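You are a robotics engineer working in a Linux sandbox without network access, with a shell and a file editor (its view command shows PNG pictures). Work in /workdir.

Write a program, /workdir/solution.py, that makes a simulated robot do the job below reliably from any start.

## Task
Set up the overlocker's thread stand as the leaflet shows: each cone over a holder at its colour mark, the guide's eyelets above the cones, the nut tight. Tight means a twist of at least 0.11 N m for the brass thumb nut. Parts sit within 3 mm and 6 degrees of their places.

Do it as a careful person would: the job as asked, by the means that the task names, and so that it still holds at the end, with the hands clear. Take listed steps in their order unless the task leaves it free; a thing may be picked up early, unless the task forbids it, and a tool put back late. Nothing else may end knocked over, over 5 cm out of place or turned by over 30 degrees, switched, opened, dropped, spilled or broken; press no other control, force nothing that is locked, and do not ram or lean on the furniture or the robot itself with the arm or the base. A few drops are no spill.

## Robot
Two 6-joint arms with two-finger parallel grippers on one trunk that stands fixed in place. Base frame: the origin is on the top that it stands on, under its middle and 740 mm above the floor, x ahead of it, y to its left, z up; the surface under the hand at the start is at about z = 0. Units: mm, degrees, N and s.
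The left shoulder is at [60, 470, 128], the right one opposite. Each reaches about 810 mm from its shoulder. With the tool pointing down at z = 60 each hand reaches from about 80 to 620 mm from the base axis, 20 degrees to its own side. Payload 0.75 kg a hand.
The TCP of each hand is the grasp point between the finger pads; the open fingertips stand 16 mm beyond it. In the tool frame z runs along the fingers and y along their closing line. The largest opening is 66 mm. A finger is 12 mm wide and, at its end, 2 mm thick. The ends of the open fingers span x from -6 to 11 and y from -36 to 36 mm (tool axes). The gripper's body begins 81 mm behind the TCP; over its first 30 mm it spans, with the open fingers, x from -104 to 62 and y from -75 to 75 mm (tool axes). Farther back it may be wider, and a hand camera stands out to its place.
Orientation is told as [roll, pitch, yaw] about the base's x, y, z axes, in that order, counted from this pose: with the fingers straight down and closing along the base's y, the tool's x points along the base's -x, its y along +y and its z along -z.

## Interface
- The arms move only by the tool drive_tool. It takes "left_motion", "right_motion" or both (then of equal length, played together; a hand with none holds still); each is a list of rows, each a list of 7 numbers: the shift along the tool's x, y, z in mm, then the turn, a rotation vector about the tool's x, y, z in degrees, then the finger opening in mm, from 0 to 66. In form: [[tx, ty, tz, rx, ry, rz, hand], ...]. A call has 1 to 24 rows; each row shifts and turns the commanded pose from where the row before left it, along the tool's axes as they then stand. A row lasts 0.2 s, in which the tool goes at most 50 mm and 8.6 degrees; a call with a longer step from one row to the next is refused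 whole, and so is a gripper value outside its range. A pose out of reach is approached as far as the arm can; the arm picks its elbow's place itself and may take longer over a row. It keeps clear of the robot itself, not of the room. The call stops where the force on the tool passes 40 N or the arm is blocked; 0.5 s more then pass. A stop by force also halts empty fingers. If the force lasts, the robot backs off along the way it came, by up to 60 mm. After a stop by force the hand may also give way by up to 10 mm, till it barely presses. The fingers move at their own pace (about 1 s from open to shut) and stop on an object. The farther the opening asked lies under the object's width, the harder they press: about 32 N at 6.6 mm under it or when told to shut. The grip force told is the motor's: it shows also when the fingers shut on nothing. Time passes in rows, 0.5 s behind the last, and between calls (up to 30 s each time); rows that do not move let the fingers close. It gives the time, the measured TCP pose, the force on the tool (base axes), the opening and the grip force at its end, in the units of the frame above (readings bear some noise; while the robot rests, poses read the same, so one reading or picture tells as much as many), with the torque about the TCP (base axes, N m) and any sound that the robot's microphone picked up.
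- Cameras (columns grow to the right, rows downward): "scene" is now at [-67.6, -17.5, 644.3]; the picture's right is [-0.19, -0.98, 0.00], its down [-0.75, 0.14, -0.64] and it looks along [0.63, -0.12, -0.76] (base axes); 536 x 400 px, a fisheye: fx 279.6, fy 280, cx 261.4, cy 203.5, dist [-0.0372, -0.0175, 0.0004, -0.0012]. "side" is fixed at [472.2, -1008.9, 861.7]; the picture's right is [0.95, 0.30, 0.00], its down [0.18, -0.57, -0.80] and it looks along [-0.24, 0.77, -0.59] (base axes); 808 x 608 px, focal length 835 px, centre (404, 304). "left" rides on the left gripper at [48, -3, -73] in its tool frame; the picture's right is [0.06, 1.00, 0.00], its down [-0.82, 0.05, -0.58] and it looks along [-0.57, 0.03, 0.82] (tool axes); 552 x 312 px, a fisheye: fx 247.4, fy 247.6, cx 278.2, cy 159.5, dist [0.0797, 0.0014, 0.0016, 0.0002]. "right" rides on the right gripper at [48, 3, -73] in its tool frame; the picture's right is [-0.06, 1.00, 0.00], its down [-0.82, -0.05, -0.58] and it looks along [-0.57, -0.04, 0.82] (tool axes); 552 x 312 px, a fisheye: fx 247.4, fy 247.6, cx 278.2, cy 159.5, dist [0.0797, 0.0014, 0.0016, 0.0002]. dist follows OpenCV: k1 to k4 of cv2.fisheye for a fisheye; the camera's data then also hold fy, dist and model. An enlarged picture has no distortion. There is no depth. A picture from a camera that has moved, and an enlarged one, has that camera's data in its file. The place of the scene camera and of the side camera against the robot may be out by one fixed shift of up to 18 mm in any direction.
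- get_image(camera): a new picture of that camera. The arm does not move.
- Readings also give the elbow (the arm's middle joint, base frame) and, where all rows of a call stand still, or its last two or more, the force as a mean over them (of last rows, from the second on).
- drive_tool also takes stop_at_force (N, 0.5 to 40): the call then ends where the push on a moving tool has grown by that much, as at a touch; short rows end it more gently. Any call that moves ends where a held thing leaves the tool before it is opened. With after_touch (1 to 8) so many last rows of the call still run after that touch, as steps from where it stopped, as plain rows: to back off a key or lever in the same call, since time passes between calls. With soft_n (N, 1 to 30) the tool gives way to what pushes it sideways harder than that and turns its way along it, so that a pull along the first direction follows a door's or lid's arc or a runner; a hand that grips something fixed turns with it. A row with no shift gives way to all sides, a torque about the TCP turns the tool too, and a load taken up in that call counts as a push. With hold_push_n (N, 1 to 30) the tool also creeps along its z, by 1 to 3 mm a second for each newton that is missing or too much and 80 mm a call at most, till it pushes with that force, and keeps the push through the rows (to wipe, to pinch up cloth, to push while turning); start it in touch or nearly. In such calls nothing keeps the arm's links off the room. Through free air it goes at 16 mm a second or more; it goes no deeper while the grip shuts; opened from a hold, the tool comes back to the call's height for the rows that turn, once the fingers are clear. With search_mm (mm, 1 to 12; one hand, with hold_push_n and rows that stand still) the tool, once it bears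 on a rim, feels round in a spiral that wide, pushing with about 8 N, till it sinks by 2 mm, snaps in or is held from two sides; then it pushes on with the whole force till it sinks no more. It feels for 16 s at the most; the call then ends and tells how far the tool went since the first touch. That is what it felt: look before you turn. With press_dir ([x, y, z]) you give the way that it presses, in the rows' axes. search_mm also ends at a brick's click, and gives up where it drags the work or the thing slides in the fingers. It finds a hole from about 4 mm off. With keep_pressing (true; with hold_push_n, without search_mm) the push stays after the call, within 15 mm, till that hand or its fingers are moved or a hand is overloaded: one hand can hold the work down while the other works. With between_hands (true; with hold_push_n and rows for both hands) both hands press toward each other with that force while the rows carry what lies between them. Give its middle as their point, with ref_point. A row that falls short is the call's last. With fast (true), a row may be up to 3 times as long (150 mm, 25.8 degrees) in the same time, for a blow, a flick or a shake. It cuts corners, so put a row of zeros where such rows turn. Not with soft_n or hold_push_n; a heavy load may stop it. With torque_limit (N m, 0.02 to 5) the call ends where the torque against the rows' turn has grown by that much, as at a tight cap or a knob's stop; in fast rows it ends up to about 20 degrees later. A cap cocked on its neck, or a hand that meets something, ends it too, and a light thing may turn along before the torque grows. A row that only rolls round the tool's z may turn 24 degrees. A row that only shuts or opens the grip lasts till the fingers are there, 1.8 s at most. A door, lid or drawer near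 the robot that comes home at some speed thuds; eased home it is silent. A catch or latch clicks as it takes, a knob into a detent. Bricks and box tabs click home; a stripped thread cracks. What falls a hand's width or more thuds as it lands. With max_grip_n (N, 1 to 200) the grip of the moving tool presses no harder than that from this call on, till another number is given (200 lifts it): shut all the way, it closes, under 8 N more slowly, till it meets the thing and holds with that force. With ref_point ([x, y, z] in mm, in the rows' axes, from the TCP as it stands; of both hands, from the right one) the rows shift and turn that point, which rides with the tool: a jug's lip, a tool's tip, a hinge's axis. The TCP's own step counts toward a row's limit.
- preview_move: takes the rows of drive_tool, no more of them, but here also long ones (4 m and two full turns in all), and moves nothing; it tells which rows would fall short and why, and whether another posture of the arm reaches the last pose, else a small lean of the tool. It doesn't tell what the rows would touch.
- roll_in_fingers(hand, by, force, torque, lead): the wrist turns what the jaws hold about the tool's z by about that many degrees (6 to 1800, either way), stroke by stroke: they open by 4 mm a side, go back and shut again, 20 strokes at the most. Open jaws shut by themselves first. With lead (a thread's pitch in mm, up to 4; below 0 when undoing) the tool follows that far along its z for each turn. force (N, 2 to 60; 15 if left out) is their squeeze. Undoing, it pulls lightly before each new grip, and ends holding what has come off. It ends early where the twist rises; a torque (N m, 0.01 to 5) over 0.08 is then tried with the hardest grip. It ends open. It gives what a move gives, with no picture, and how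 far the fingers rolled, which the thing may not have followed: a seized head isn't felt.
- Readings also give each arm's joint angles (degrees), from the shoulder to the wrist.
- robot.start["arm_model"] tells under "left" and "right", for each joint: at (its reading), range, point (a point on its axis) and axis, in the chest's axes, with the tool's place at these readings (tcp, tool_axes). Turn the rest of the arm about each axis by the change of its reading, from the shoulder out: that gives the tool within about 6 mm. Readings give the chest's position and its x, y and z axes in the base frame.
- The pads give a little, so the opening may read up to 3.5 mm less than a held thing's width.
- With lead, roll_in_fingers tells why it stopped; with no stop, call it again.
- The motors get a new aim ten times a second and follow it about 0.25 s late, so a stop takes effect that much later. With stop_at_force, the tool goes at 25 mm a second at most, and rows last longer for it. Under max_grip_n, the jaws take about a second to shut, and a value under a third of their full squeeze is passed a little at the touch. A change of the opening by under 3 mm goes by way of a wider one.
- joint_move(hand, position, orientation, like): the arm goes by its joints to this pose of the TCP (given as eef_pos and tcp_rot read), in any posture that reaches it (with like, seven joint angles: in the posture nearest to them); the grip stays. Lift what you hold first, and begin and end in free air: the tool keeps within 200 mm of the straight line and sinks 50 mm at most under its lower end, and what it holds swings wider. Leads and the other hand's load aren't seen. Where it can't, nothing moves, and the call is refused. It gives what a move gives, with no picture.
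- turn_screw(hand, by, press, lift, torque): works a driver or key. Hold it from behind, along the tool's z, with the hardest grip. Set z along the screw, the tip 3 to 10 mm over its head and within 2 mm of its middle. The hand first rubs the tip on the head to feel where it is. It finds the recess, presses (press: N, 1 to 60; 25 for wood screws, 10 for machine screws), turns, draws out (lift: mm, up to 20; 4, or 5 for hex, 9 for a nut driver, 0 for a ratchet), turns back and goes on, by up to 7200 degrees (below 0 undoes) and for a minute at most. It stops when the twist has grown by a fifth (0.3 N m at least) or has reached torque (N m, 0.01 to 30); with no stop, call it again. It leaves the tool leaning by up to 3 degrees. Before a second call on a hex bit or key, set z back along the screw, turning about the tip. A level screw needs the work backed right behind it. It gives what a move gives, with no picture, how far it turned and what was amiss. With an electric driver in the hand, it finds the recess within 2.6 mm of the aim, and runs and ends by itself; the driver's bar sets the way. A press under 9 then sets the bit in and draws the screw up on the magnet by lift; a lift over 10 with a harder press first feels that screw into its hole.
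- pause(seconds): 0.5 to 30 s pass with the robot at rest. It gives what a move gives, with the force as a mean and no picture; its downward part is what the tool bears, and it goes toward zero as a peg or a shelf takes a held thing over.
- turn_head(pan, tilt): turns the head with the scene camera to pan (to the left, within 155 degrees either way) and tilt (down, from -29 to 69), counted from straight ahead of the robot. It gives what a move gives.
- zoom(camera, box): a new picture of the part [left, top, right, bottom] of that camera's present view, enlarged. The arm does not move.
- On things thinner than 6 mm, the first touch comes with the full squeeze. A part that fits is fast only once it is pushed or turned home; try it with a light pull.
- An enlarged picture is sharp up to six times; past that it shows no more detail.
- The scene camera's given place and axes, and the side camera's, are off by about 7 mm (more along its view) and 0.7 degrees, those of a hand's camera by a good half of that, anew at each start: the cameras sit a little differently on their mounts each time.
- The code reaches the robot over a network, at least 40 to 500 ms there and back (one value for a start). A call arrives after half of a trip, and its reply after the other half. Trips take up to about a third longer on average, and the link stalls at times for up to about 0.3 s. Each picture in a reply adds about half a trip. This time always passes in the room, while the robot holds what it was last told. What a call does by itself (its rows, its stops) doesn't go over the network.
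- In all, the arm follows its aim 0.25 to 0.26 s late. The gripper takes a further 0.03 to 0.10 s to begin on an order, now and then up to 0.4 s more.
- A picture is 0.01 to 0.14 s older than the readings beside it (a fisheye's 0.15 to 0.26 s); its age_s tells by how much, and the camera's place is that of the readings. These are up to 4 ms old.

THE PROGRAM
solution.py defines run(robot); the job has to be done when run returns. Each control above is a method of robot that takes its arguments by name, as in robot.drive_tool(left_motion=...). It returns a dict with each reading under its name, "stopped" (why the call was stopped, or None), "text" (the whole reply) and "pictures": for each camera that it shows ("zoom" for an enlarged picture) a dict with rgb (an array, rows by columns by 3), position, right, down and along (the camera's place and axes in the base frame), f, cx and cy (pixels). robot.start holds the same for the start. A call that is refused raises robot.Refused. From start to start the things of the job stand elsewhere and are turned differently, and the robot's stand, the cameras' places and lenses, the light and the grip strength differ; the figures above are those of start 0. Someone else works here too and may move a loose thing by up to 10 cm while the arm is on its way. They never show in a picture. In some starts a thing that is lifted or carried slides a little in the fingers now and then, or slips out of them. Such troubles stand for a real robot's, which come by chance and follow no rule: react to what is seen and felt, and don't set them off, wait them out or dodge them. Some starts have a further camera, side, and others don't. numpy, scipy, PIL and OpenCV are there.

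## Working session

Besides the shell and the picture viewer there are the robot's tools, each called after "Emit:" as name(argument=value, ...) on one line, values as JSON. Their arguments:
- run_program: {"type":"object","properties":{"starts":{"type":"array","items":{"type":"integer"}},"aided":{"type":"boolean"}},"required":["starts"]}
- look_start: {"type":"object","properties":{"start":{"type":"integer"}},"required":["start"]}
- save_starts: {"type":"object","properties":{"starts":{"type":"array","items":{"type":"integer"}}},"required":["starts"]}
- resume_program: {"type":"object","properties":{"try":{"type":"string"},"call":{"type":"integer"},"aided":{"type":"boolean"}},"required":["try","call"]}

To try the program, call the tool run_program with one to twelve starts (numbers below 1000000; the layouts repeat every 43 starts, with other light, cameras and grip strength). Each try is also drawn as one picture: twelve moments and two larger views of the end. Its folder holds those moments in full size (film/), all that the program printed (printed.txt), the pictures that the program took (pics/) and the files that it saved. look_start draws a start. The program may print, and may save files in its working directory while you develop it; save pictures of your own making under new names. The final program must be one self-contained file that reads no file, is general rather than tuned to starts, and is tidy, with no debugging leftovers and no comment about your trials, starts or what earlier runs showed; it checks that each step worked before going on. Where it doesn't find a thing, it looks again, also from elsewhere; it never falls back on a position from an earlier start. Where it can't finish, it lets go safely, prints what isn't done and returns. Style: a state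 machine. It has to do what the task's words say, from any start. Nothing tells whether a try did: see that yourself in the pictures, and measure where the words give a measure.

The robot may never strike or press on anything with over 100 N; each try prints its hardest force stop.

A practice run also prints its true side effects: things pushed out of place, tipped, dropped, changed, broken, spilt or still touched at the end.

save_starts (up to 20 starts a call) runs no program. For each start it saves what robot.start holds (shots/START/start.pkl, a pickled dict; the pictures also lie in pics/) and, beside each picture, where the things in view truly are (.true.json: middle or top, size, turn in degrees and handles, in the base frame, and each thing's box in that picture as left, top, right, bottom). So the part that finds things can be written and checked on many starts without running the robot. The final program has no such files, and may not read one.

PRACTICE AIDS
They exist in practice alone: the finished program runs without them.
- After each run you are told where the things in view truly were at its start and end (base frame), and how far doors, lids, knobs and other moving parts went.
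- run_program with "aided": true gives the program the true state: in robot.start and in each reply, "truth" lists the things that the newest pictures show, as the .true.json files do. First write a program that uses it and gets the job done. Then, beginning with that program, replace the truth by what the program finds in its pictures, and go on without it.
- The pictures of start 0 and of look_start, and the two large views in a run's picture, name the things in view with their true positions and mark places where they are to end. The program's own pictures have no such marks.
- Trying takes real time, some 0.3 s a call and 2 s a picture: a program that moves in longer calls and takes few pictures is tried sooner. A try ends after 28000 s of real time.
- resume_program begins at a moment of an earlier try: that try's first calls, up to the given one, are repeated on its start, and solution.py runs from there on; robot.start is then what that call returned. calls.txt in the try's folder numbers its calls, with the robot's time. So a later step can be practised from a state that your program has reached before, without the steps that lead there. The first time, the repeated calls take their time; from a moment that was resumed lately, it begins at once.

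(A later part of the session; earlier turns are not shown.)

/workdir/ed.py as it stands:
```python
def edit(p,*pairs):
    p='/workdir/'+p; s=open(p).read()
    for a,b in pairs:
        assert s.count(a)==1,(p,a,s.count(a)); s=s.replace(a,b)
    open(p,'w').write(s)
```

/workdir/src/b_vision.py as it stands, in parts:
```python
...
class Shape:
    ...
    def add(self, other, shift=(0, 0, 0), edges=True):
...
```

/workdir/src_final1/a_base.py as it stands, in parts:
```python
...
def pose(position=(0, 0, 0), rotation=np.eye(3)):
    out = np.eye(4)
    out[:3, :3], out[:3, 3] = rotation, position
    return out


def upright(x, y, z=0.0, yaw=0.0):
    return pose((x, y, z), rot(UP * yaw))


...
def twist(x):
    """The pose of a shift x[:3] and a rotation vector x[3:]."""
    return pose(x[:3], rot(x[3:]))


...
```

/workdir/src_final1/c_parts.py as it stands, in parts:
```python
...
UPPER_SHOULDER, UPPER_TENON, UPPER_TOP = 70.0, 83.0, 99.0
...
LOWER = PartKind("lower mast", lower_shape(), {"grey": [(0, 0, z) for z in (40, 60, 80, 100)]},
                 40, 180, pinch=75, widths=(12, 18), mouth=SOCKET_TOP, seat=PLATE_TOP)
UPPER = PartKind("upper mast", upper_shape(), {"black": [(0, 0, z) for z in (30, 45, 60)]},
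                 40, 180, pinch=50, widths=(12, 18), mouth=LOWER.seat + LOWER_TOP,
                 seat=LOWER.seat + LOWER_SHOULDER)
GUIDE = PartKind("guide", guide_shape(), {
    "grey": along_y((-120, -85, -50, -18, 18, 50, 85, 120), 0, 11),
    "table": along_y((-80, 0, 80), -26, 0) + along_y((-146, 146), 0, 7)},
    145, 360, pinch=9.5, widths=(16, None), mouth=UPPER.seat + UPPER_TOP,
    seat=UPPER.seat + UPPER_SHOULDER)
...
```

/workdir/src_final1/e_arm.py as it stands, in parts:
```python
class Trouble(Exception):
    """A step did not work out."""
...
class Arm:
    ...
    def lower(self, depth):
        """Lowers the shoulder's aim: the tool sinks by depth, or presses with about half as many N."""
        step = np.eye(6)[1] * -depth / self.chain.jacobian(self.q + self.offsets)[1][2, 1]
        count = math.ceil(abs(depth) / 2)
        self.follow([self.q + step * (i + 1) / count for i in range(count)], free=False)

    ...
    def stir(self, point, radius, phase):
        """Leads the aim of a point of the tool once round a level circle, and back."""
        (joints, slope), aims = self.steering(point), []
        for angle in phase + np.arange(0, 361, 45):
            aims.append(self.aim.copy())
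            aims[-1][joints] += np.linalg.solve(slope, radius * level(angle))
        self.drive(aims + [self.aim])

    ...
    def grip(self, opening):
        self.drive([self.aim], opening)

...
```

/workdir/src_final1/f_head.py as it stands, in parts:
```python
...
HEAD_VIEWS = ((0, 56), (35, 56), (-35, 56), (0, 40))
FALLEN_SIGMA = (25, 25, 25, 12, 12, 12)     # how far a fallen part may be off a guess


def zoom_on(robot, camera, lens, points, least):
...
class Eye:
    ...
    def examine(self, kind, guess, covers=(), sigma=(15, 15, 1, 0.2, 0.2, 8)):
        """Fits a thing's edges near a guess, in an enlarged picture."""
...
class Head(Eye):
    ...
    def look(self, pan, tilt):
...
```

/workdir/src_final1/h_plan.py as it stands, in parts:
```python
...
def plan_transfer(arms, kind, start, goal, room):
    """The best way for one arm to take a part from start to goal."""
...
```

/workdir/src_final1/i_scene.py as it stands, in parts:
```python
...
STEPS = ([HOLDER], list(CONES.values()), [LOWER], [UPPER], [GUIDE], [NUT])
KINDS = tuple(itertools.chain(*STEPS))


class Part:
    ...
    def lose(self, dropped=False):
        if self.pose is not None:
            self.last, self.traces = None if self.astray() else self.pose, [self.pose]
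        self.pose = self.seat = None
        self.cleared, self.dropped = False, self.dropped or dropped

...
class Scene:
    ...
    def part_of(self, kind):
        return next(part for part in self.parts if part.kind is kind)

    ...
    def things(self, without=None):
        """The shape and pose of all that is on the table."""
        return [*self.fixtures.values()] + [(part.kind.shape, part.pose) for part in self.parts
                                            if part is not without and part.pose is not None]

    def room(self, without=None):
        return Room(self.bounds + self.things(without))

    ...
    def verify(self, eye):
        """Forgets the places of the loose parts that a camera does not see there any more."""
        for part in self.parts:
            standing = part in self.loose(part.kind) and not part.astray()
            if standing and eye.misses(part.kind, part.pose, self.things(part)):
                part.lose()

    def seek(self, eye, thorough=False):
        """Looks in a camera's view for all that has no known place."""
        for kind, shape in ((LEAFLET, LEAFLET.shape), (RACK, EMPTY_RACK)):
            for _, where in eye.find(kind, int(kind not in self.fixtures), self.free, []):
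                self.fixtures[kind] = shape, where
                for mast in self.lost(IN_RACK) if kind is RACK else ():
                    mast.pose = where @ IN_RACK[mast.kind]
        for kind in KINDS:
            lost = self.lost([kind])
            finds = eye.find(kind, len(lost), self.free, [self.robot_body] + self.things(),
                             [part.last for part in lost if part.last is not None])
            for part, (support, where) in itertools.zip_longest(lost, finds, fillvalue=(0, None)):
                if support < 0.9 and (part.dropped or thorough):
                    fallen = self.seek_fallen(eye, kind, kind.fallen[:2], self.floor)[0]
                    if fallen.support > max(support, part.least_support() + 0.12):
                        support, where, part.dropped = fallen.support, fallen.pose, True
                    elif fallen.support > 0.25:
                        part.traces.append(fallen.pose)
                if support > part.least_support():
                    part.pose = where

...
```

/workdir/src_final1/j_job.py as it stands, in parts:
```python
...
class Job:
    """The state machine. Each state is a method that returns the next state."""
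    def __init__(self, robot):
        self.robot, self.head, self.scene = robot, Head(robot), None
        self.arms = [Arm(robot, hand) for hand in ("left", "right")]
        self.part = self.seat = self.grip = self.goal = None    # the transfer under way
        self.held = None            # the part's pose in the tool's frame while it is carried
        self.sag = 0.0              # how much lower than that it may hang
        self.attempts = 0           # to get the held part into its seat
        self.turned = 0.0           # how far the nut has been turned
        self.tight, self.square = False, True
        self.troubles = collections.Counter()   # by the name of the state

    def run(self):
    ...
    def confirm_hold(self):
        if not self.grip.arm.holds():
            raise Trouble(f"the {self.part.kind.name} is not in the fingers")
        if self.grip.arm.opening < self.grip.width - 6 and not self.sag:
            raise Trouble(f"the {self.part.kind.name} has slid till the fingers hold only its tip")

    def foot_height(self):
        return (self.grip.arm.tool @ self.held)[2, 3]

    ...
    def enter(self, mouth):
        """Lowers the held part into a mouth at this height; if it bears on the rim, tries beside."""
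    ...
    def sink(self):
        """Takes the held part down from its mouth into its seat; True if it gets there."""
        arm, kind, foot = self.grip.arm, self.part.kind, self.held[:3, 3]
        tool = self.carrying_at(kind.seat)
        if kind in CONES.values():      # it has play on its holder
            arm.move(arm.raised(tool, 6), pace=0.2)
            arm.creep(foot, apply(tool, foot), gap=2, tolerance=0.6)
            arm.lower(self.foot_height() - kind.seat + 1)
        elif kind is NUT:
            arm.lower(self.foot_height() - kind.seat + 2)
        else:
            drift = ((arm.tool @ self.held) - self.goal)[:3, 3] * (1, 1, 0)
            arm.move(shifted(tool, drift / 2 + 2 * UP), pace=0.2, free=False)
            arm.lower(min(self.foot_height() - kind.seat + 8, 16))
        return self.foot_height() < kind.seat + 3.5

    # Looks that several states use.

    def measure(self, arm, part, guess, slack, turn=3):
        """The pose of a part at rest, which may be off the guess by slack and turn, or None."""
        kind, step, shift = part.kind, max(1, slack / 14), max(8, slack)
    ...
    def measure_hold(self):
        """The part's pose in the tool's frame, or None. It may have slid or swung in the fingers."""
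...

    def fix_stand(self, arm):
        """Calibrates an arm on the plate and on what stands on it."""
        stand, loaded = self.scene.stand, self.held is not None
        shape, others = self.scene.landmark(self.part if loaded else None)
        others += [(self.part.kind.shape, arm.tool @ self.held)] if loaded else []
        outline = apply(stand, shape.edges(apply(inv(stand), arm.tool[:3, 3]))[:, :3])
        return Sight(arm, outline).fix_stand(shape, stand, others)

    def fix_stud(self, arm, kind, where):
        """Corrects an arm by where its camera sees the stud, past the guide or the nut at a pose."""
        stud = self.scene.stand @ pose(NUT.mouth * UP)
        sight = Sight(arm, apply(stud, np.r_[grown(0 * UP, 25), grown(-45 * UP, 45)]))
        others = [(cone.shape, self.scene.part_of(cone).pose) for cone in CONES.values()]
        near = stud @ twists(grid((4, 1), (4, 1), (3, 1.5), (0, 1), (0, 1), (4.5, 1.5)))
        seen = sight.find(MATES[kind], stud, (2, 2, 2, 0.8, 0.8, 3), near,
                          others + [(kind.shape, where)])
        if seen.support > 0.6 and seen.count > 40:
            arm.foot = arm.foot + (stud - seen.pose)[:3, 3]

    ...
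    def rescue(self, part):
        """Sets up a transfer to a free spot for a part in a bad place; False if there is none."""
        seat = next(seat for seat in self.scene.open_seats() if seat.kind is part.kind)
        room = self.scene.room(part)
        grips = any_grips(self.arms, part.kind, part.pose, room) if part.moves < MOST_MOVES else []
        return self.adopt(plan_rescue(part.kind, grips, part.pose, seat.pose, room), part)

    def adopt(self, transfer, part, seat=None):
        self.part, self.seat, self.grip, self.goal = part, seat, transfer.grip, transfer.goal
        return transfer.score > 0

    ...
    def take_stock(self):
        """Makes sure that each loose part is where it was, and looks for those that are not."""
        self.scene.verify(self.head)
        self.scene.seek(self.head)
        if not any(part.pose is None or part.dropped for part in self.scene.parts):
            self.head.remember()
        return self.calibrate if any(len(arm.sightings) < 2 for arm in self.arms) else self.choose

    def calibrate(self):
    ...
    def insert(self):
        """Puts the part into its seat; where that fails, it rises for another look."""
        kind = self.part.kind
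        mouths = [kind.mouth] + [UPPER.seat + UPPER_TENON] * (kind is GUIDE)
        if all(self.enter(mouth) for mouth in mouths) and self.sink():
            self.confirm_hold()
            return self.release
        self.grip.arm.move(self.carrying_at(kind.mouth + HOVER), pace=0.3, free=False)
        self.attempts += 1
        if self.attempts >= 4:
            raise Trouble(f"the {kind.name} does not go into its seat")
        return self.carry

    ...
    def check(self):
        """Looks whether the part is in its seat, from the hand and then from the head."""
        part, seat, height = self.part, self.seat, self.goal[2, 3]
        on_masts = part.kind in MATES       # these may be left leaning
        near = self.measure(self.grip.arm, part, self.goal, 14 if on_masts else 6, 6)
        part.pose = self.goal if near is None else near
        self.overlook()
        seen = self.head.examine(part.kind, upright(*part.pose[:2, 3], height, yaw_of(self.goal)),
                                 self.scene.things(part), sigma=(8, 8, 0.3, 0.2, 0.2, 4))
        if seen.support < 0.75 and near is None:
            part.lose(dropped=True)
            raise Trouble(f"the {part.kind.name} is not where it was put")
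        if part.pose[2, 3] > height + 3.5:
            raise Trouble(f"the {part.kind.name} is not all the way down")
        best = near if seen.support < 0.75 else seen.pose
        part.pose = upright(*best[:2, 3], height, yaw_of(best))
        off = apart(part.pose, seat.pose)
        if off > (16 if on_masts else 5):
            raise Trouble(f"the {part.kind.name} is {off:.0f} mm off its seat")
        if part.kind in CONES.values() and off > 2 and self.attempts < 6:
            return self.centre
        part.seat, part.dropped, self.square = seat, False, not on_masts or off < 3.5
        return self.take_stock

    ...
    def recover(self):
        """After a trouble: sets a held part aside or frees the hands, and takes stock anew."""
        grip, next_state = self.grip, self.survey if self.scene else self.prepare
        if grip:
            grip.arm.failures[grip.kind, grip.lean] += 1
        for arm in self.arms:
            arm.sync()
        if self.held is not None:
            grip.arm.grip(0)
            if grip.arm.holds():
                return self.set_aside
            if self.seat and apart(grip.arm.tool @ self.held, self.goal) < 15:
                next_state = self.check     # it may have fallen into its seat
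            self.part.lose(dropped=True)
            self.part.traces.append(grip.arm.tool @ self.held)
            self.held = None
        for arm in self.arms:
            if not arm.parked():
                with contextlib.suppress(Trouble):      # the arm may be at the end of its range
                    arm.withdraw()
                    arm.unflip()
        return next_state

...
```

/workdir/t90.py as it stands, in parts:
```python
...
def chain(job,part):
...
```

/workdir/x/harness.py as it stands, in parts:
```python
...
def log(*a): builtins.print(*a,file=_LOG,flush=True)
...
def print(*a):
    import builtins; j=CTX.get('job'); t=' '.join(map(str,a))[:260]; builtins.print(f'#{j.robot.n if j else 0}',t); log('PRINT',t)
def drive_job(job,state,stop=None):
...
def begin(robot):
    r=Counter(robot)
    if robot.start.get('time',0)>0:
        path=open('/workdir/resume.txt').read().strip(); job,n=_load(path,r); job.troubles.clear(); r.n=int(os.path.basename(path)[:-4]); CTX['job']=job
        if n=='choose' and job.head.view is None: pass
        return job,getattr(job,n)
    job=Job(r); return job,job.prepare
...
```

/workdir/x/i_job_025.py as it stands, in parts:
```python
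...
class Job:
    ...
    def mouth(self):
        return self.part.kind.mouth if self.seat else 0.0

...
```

View /workdir/v/m41.png

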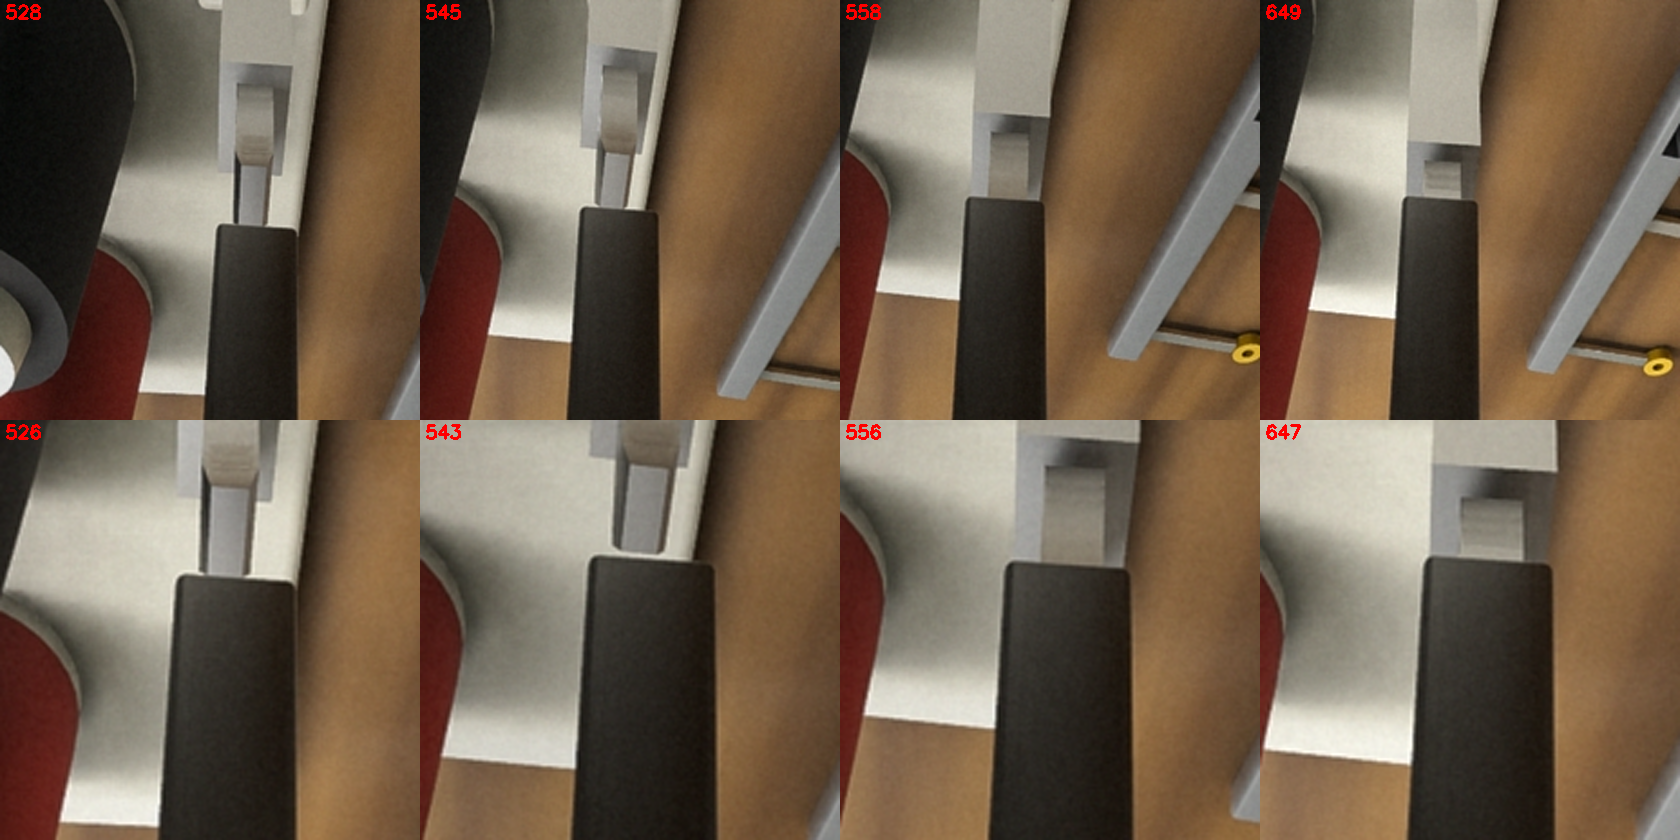

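```bash
cd /workdir && grep -h "HEAD#" runs/0[345]*/log.txt | sed -E 's/.*HEAD#[0-9]+ ([a-z ]+) ([0-9.]+) .*/\1:\2/' | python3 -c "
import sys,collections,numpy as np
d=collections.defaultdict(list)
for l in sys.stdin:
    k,v=l.strip().split(':'); d[k].append(float(v))
for k,v in d.items(): print(k,len(v),np.sort(v)[:8])
"
python3 - <<'EOF'
from ed import edit
edit('src/j_job.py',
('''            arm.lower(min(self.foot_height() - kind.seat + 8, 16))
        return self.foot_height() < kind.seat + 3.5
''','''            arm.lower(min(self.foot_height() - kind.seat + 8, 16))
            if self.foot_height() < kind.seat - 5:
                raise Trouble(f"nothing bears the {kind.name}")
            if self.foot_height() > kind.seat + 3.5:
                arm.stir(foot, 4, 0)
        return self.foot_height() < kind.seat + 3.5
'''),
('''    def fix_stand(self, arm):
''','''    def seen_inside(self, mouth):
        """Whether the held part is seen with its foot well below the height of a mouth."""
        held = self.measure_hold()
        return held is not None and (self.grip.arm.tool @ held)[2, 3] < mouth - 4

    def fix_stand(self, arm):
'''),
('''        """Puts the part into its seat; where that fails, it rises for another look."""
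        kind = self.part.kind
        mouths = [kind.mouth] + [UPPER.seat + UPPER_TENON] * (kind is GUIDE)
        if all(self.enter(mouth) for mouth in mouths) and self.sink():
            self.confirm_hold()
            return self.release
''','''        """Puts the part into its seat; where that fails, it rises for another look.

        One that binds on the way down is let go to drop home: a pull could draw out the mast under it."""
        kind = self.part.kind
        mouths = [kind.mouth] + [UPPER.seat + UPPER_TENON] * (kind is GUIDE)
        if all(self.enter(mouth) for mouth in mouths):
            if self.sink() or kind in STACK and self.seen_inside(mouths[-1]):
                self.confirm_hold()
                return self.release
'''),
('''        self.scene.verify(self.head)
        self.scene.seek(self.head)
''','''        self.scene.verify(self.head)
        if self.shaken:
            self.scene.verify_stack(self.head)
        self.shaken = False
        self.scene.seek(self.head)
'''),
('''        self.tight, self.square = False, True
''','''        self.tight, self.square = False, True
        self.shaken = False         # a trouble over the stand may have upset what stood on it
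'''),
('''        if self.held is not None:
            grip.arm.grip(0)
''','''        if self.held is not None:
            self.shaken = self.shaken or self.seat is not None
            grip.arm.grip(0)
'''))
edit('src/i_scene.py',
('''KINDS = tuple(itertools.chain(*STEPS))
''','''KINDS = tuple(itertools.chain(*STEPS))
STACK = (LOWER, UPPER, GUIDE)       # each fits closely into or onto the one before
'''),
('''    def seek(self, eye, thorough=False):
''','''    def verify_stack(self, eye):
        """Forgets the uppermost part of the stack if a camera does not see it in its seat any more."""
        for part in [part for part in self.parts if part.kind in STACK and part.seat][-1:]:
            if eye.examine(part.kind, part.pose, self.things(part), SEATED_SIGMA).support < 0.55:
                part.lose(dropped=True)

    def seek(self, eye, thorough=False):
'''))
edit('src/f_head.py',
('''FALLEN_SIGMA = (25, 25, 25, 12, 12, 12)     # how far a fallen part may be off a guess
''','''FALLEN_SIGMA = (25, 25, 25, 12, 12, 12)     # how far a fallen part may be off a guess
SEATED_SIGMA = (8, 8, 0.3, 0.2, 0.2, 4)     # and one in its seat
'''))
edit('src/j_job.py',('sigma=(8, 8, 0.3, 0.2, 0.2, 4))','SEATED_SIGMA)'))
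EOF
awk 'length>105' src/*.py; python3 lint.py
cat > x/jam.py <<'EOF'


# ---- development: stack only; either the sinking is made crooked, or the lower mast is only believed seated
_calibrate,_sink,_choose,_inside=Job.calibrate,Job.sink,Job.choose,Job.seen_inside
def calibrate(s):
    r=_calibrate(s); s.scene.seats=[seat for seat in s.scene.seats if 1<seat.step<5]; return r
def sink(s):
    k=s.part.kind
    if CTX['mode'] and k not in CTX['done']:
        CTX['done'].add(k); rng=CTX['rng']; a=rng.choice([-1,1])*rng.uniform(6,10)
        t=[0,0,0,a,0,0] if rng.random()<.65 else [0,0,0,0,a,0]
        log('   CROOKED',t); s.held=s.held@twist(np.array(t,float))
    r=_sink(s); log('   sunk',r,s.foot_height()); return r
def seen_inside(s,m):
    r=_inside(s,m); print('inside',s.part.kind.name,r,round(s.foot_height()-m,1)); return r
def choose(s):
    low=s.scene.part_of(LOWER)
    if not CTX['mode']:
        if low.moves==0 and 'r' not in CTX['done']:
            CTX['done'].add('r'); seat=s.scene.seats[0]; room=s.scene.room(low)
            s.adopt(plan_transfer(s.arms,LOWER,low.pose,upright(low.pose[0,3]-150,low.pose[1,3]+130),room),low) or s.rescue(low)
            return s.fetch
        if 'f' not in CTX['done']:
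            CTX['done'].add('f'); low.seat=s.scene.seats[0]; low.pose=low.seat.pose; print('faked')
    if s.scene.part_of(GUIDE).seat: CTX['stop']=True; return s.finish
    return _choose(s)
Job.calibrate,Job.sink,Job.choose,Job.seen_inside=calibrate,sink,choose,seen_inside
def run(robot):
    seed=int(abs(robot.start['left_eef_pos'][0]*10+robot.start['right_eef_pos'][1]*100))
    CTX.update(views=True,most=4,limit=900,mode=seed%4,done=set(),rng=np.random.default_rng(seed))
    drive_job(*begin(robot))
EOF
sed -i 's/^Job.calibrate,Job.sink/_wrap(Scene,"verify_stack",lambda s,r,b,e:print("stack",[p.kind.name for p in s.parts if p.seat],round(_VIEWS[-1]["support"],2)))\nJob.calibrate,Job.sink/' x/jam.py
sed -i 's/        others = \[(cone.shape, self.scene.part_of(cone).pose) for cone in CONES.values()\]/&/' src/j_job.py
./build.sh x/harness.py x/jam.py
```

```text
holder 434 [0.24 0.27 0.73 0.82 0.84 0.85 0.85 0.86]
nut 127 [0.53 0.54 0.59 0.81 0.83 0.84 0.84 0.85]
yellow cone 129 [0.17 0.21 0.24 0.88 0.89 0.97 0.98 0.98]
teal cone 119 [0.2  0.21 0.21 0.21 0.22 0.24 0.89 0.9 ]
black cone 120 [0.22 0.26 0.3  0.31 0.31 0.9  0.91 0.92]
red cone 123 [0.19 0.2  0.21 0.21 0.22 0.25 0.51 0.89]
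lower mast 116 [0.27 0.36 0.36 0.39 0.67 0.76 0.8  0.8 ]
upper mast 113 [0.3  0.33 0.34 0.44 0.77 0.78 0.79 0.79]
guide 106 [0.88 0.94 0.94 0.94 0.95 0.95 0.95 0.96]
        One that binds on the way down is let go to drop home: a pull could draw out the mast under it."""
unknown attrs set()
```

```bash
cd /workdir && ls && cat build.sh && cat x/jam.py && awk 'length>105 {print FILENAME": "FNR}' src/*.py && diff -r src src_final1
```

```text
P1.pkl
PF.pkl
PF2.pkl
S.pkl
al.py
build.sh
bundle.py
dev.py
ed.py
lint.py
lv.py
mont.py
pics
resume.txt
rough.py
rp.py
runs
shots
solution.py
src
src_final1
src_old1
src_old2
src_old3
src_old4
src_old5
src_old6
src_old7
src_old8
start0
t1.py
t10.py
t100.py
t101.py
t11.py
t12.py
t13.py
t2.py
t20.py
t21.py
t22.py
t23.py
t24.py
t3.py
t30.py
t31.py
t32.py
t33.py
t4.py
t40.py
t41.py
t42.py
t5.py
t50.py
t51.py
t6.py
t60.py
t61.py
t62.py
t63.py
t64.py
t7.py
t70.py
t71.py
t72.py
t73.py
t74.py
t75.py
t76.py
t77.py
t78.py
t79.py
t8.py
t80.py
t81.py
t82.py
t83.py
t84.py
t85.py
t86.py
t87.py
t88.py
t89.py
t9.py
t90.py
t91.py
t92.py
t93.py
t94.py
t95.py
t96.py
t97.py
t98.py
t99.py
truth.py
v
x
xlib.py
#!/bin/bash
# build.sh [experiment.py]: concatenates the sources (and an experiment that overrides run)
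cd /workdir; cat src/*.py $@ > solution.py; python3 -c "import ast;ast.parse(open('solution.py').read())"


# ---- development: stack only; either the sinking is made crooked, or the lower mast is only believed seated
_calibrate,_sink,_choose,_inside=Job.calibrate,Job.sink,Job.choose,Job.seen_inside
def calibrate(s):
    r=_calibrate(s); s.scene.seats=[seat for seat in s.scene.seats if 1<seat.step<5]; return r
def sink(s):
    k=s.part.kind
    if CTX['mode'] and k not in CTX['done']:
        CTX['done'].add(k); rng=CTX['rng']; a=rng.choice([-1,1])*rng.uniform(6,10)
        t=[0,0,0,a,0,0] if rng.random()<.65 else [0,0,0,0,a,0]
        log('   CROOKED',t); s.held=s.held@twist(np.array(t,float))
    r=_sink(s); log('   sunk',r,s.foot_height()); return r
def seen_inside(s,m):
    r=_inside(s,m); print('inside',s.part.kind.name,r,round(s.foot_height()-m,1)); return r
def choose(s):
    low=s.scene.part_of(LOWER)
    if not CTX['mode']:
        if low.moves==0 and 'r' not in CTX['done']:
            CTX['done'].add('r'); seat=s.scene.seats[0]; room=s.scene.room(low)
            s.adopt(plan_transfer(s.arms,LOWER,low.pose,upright(low.pose[0,3]-150,low.pose[1,3]+130),room),low) or s.rescue(low)
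            return s.fetch
        if 'f' not in CTX['done']:
            CTX['done'].add('f'); low.seat=s.scene.seats[0]; low.pose=low.seat.pose; print('faked')
    if s.scene.part_of(GUIDE).seat: CTX['stop']=True; return s.finish
    return _choose(s)
_wrap(Scene,"verify_stack",lambda s,r,b,e:print("stack",[p.kind.name for p in s.parts if p.seat],round(_VIEWS[-1]["support"],2)))
Job.calibrate,Job.sink,Job.choose,Job.seen_inside=calibrate,sink,choose,seen_inside
def run(robot):
    seed=int(abs(robot.start['left_eef_pos'][0]*10+robot.start['right_eef_pos'][1]*100))
    CTX.update(views=True,most=4,limit=900,mode=seed%4,done=set(),rng=np.random.default_rng(seed))
    drive_job(*begin(robot))
src/j_job.py: 392
diff -r src/f_head.py src_final1/f_head.py
6d5
< SEATED_SIGMA = (8, 8, 0.3, 0.2, 0.2, 4)     # and one in its seat
diff -r src/i_scene.py src_final1/i_scene.py
5d4
< STACK = (LOWER, UPPER, GUIDE)       # each fits closely into or onto the one before
121,126d119
< 
<     def verify_stack(self, eye):
<         """Forgets the uppermost part of the stack if a camera does not see it in its seat any more."""
<         for part in [part for part in self.parts if part.kind in STACK and part.seat][-1:]:
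<             if eye.examine(part.kind, part.pose, self.things(part), SEATED_SIGMA).support < 0.55:
<                 part.lose(dropped=True)
diff -r src/j_job.py src_final1/j_job.py
27d26
<         self.shaken = False         # a trouble over the stand may have upset what stood on it
148,151d146
<             if self.foot_height() < kind.seat - 5:
<                 raise Trouble(f"nothing bears the {kind.name}")
<             if self.foot_height() > kind.seat + 3.5:
<                 arm.stir(foot, 4, 0)
182,186d176
<     def seen_inside(self, mouth):
<         """Whether the held part is seen with its foot well below the height of a mouth."""
<         held = self.measure_hold()
<         return held is not None and (self.grip.arm.tool @ held)[2, 3] < mouth - 4
< 
284,286d273
<         if self.shaken:
<             self.scene.verify_stack(self.head)
<         self.shaken = False
390,392c377
<         """Puts the part into its seat; where that fails, it rises for another look.
< 
<         One that binds on the way down is let go to drop home: a pull could draw out the mast under it."""
---
>         """Puts the part into its seat; where that fails, it rises for another look."""
395,398c380,382
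<         if all(self.enter(mouth) for mouth in mouths):
<             if self.sink() or kind in STACK and self.seen_inside(mouths[-1]):
<                 self.confirm_hold()
<                 return self.release
---
>         if all(self.enter(mouth) for mouth in mouths) and self.sink():
>             self.confirm_hold()
>             return self.release
427c411
<                                  self.scene.things(part), SEATED_SIGMA)
---
>                                  self.scene.things(part), sigma=(8, 8, 0.3, 0.2, 0.2, 4))
536d519
<             self.shaken = self.shaken or self.seat is not None
```

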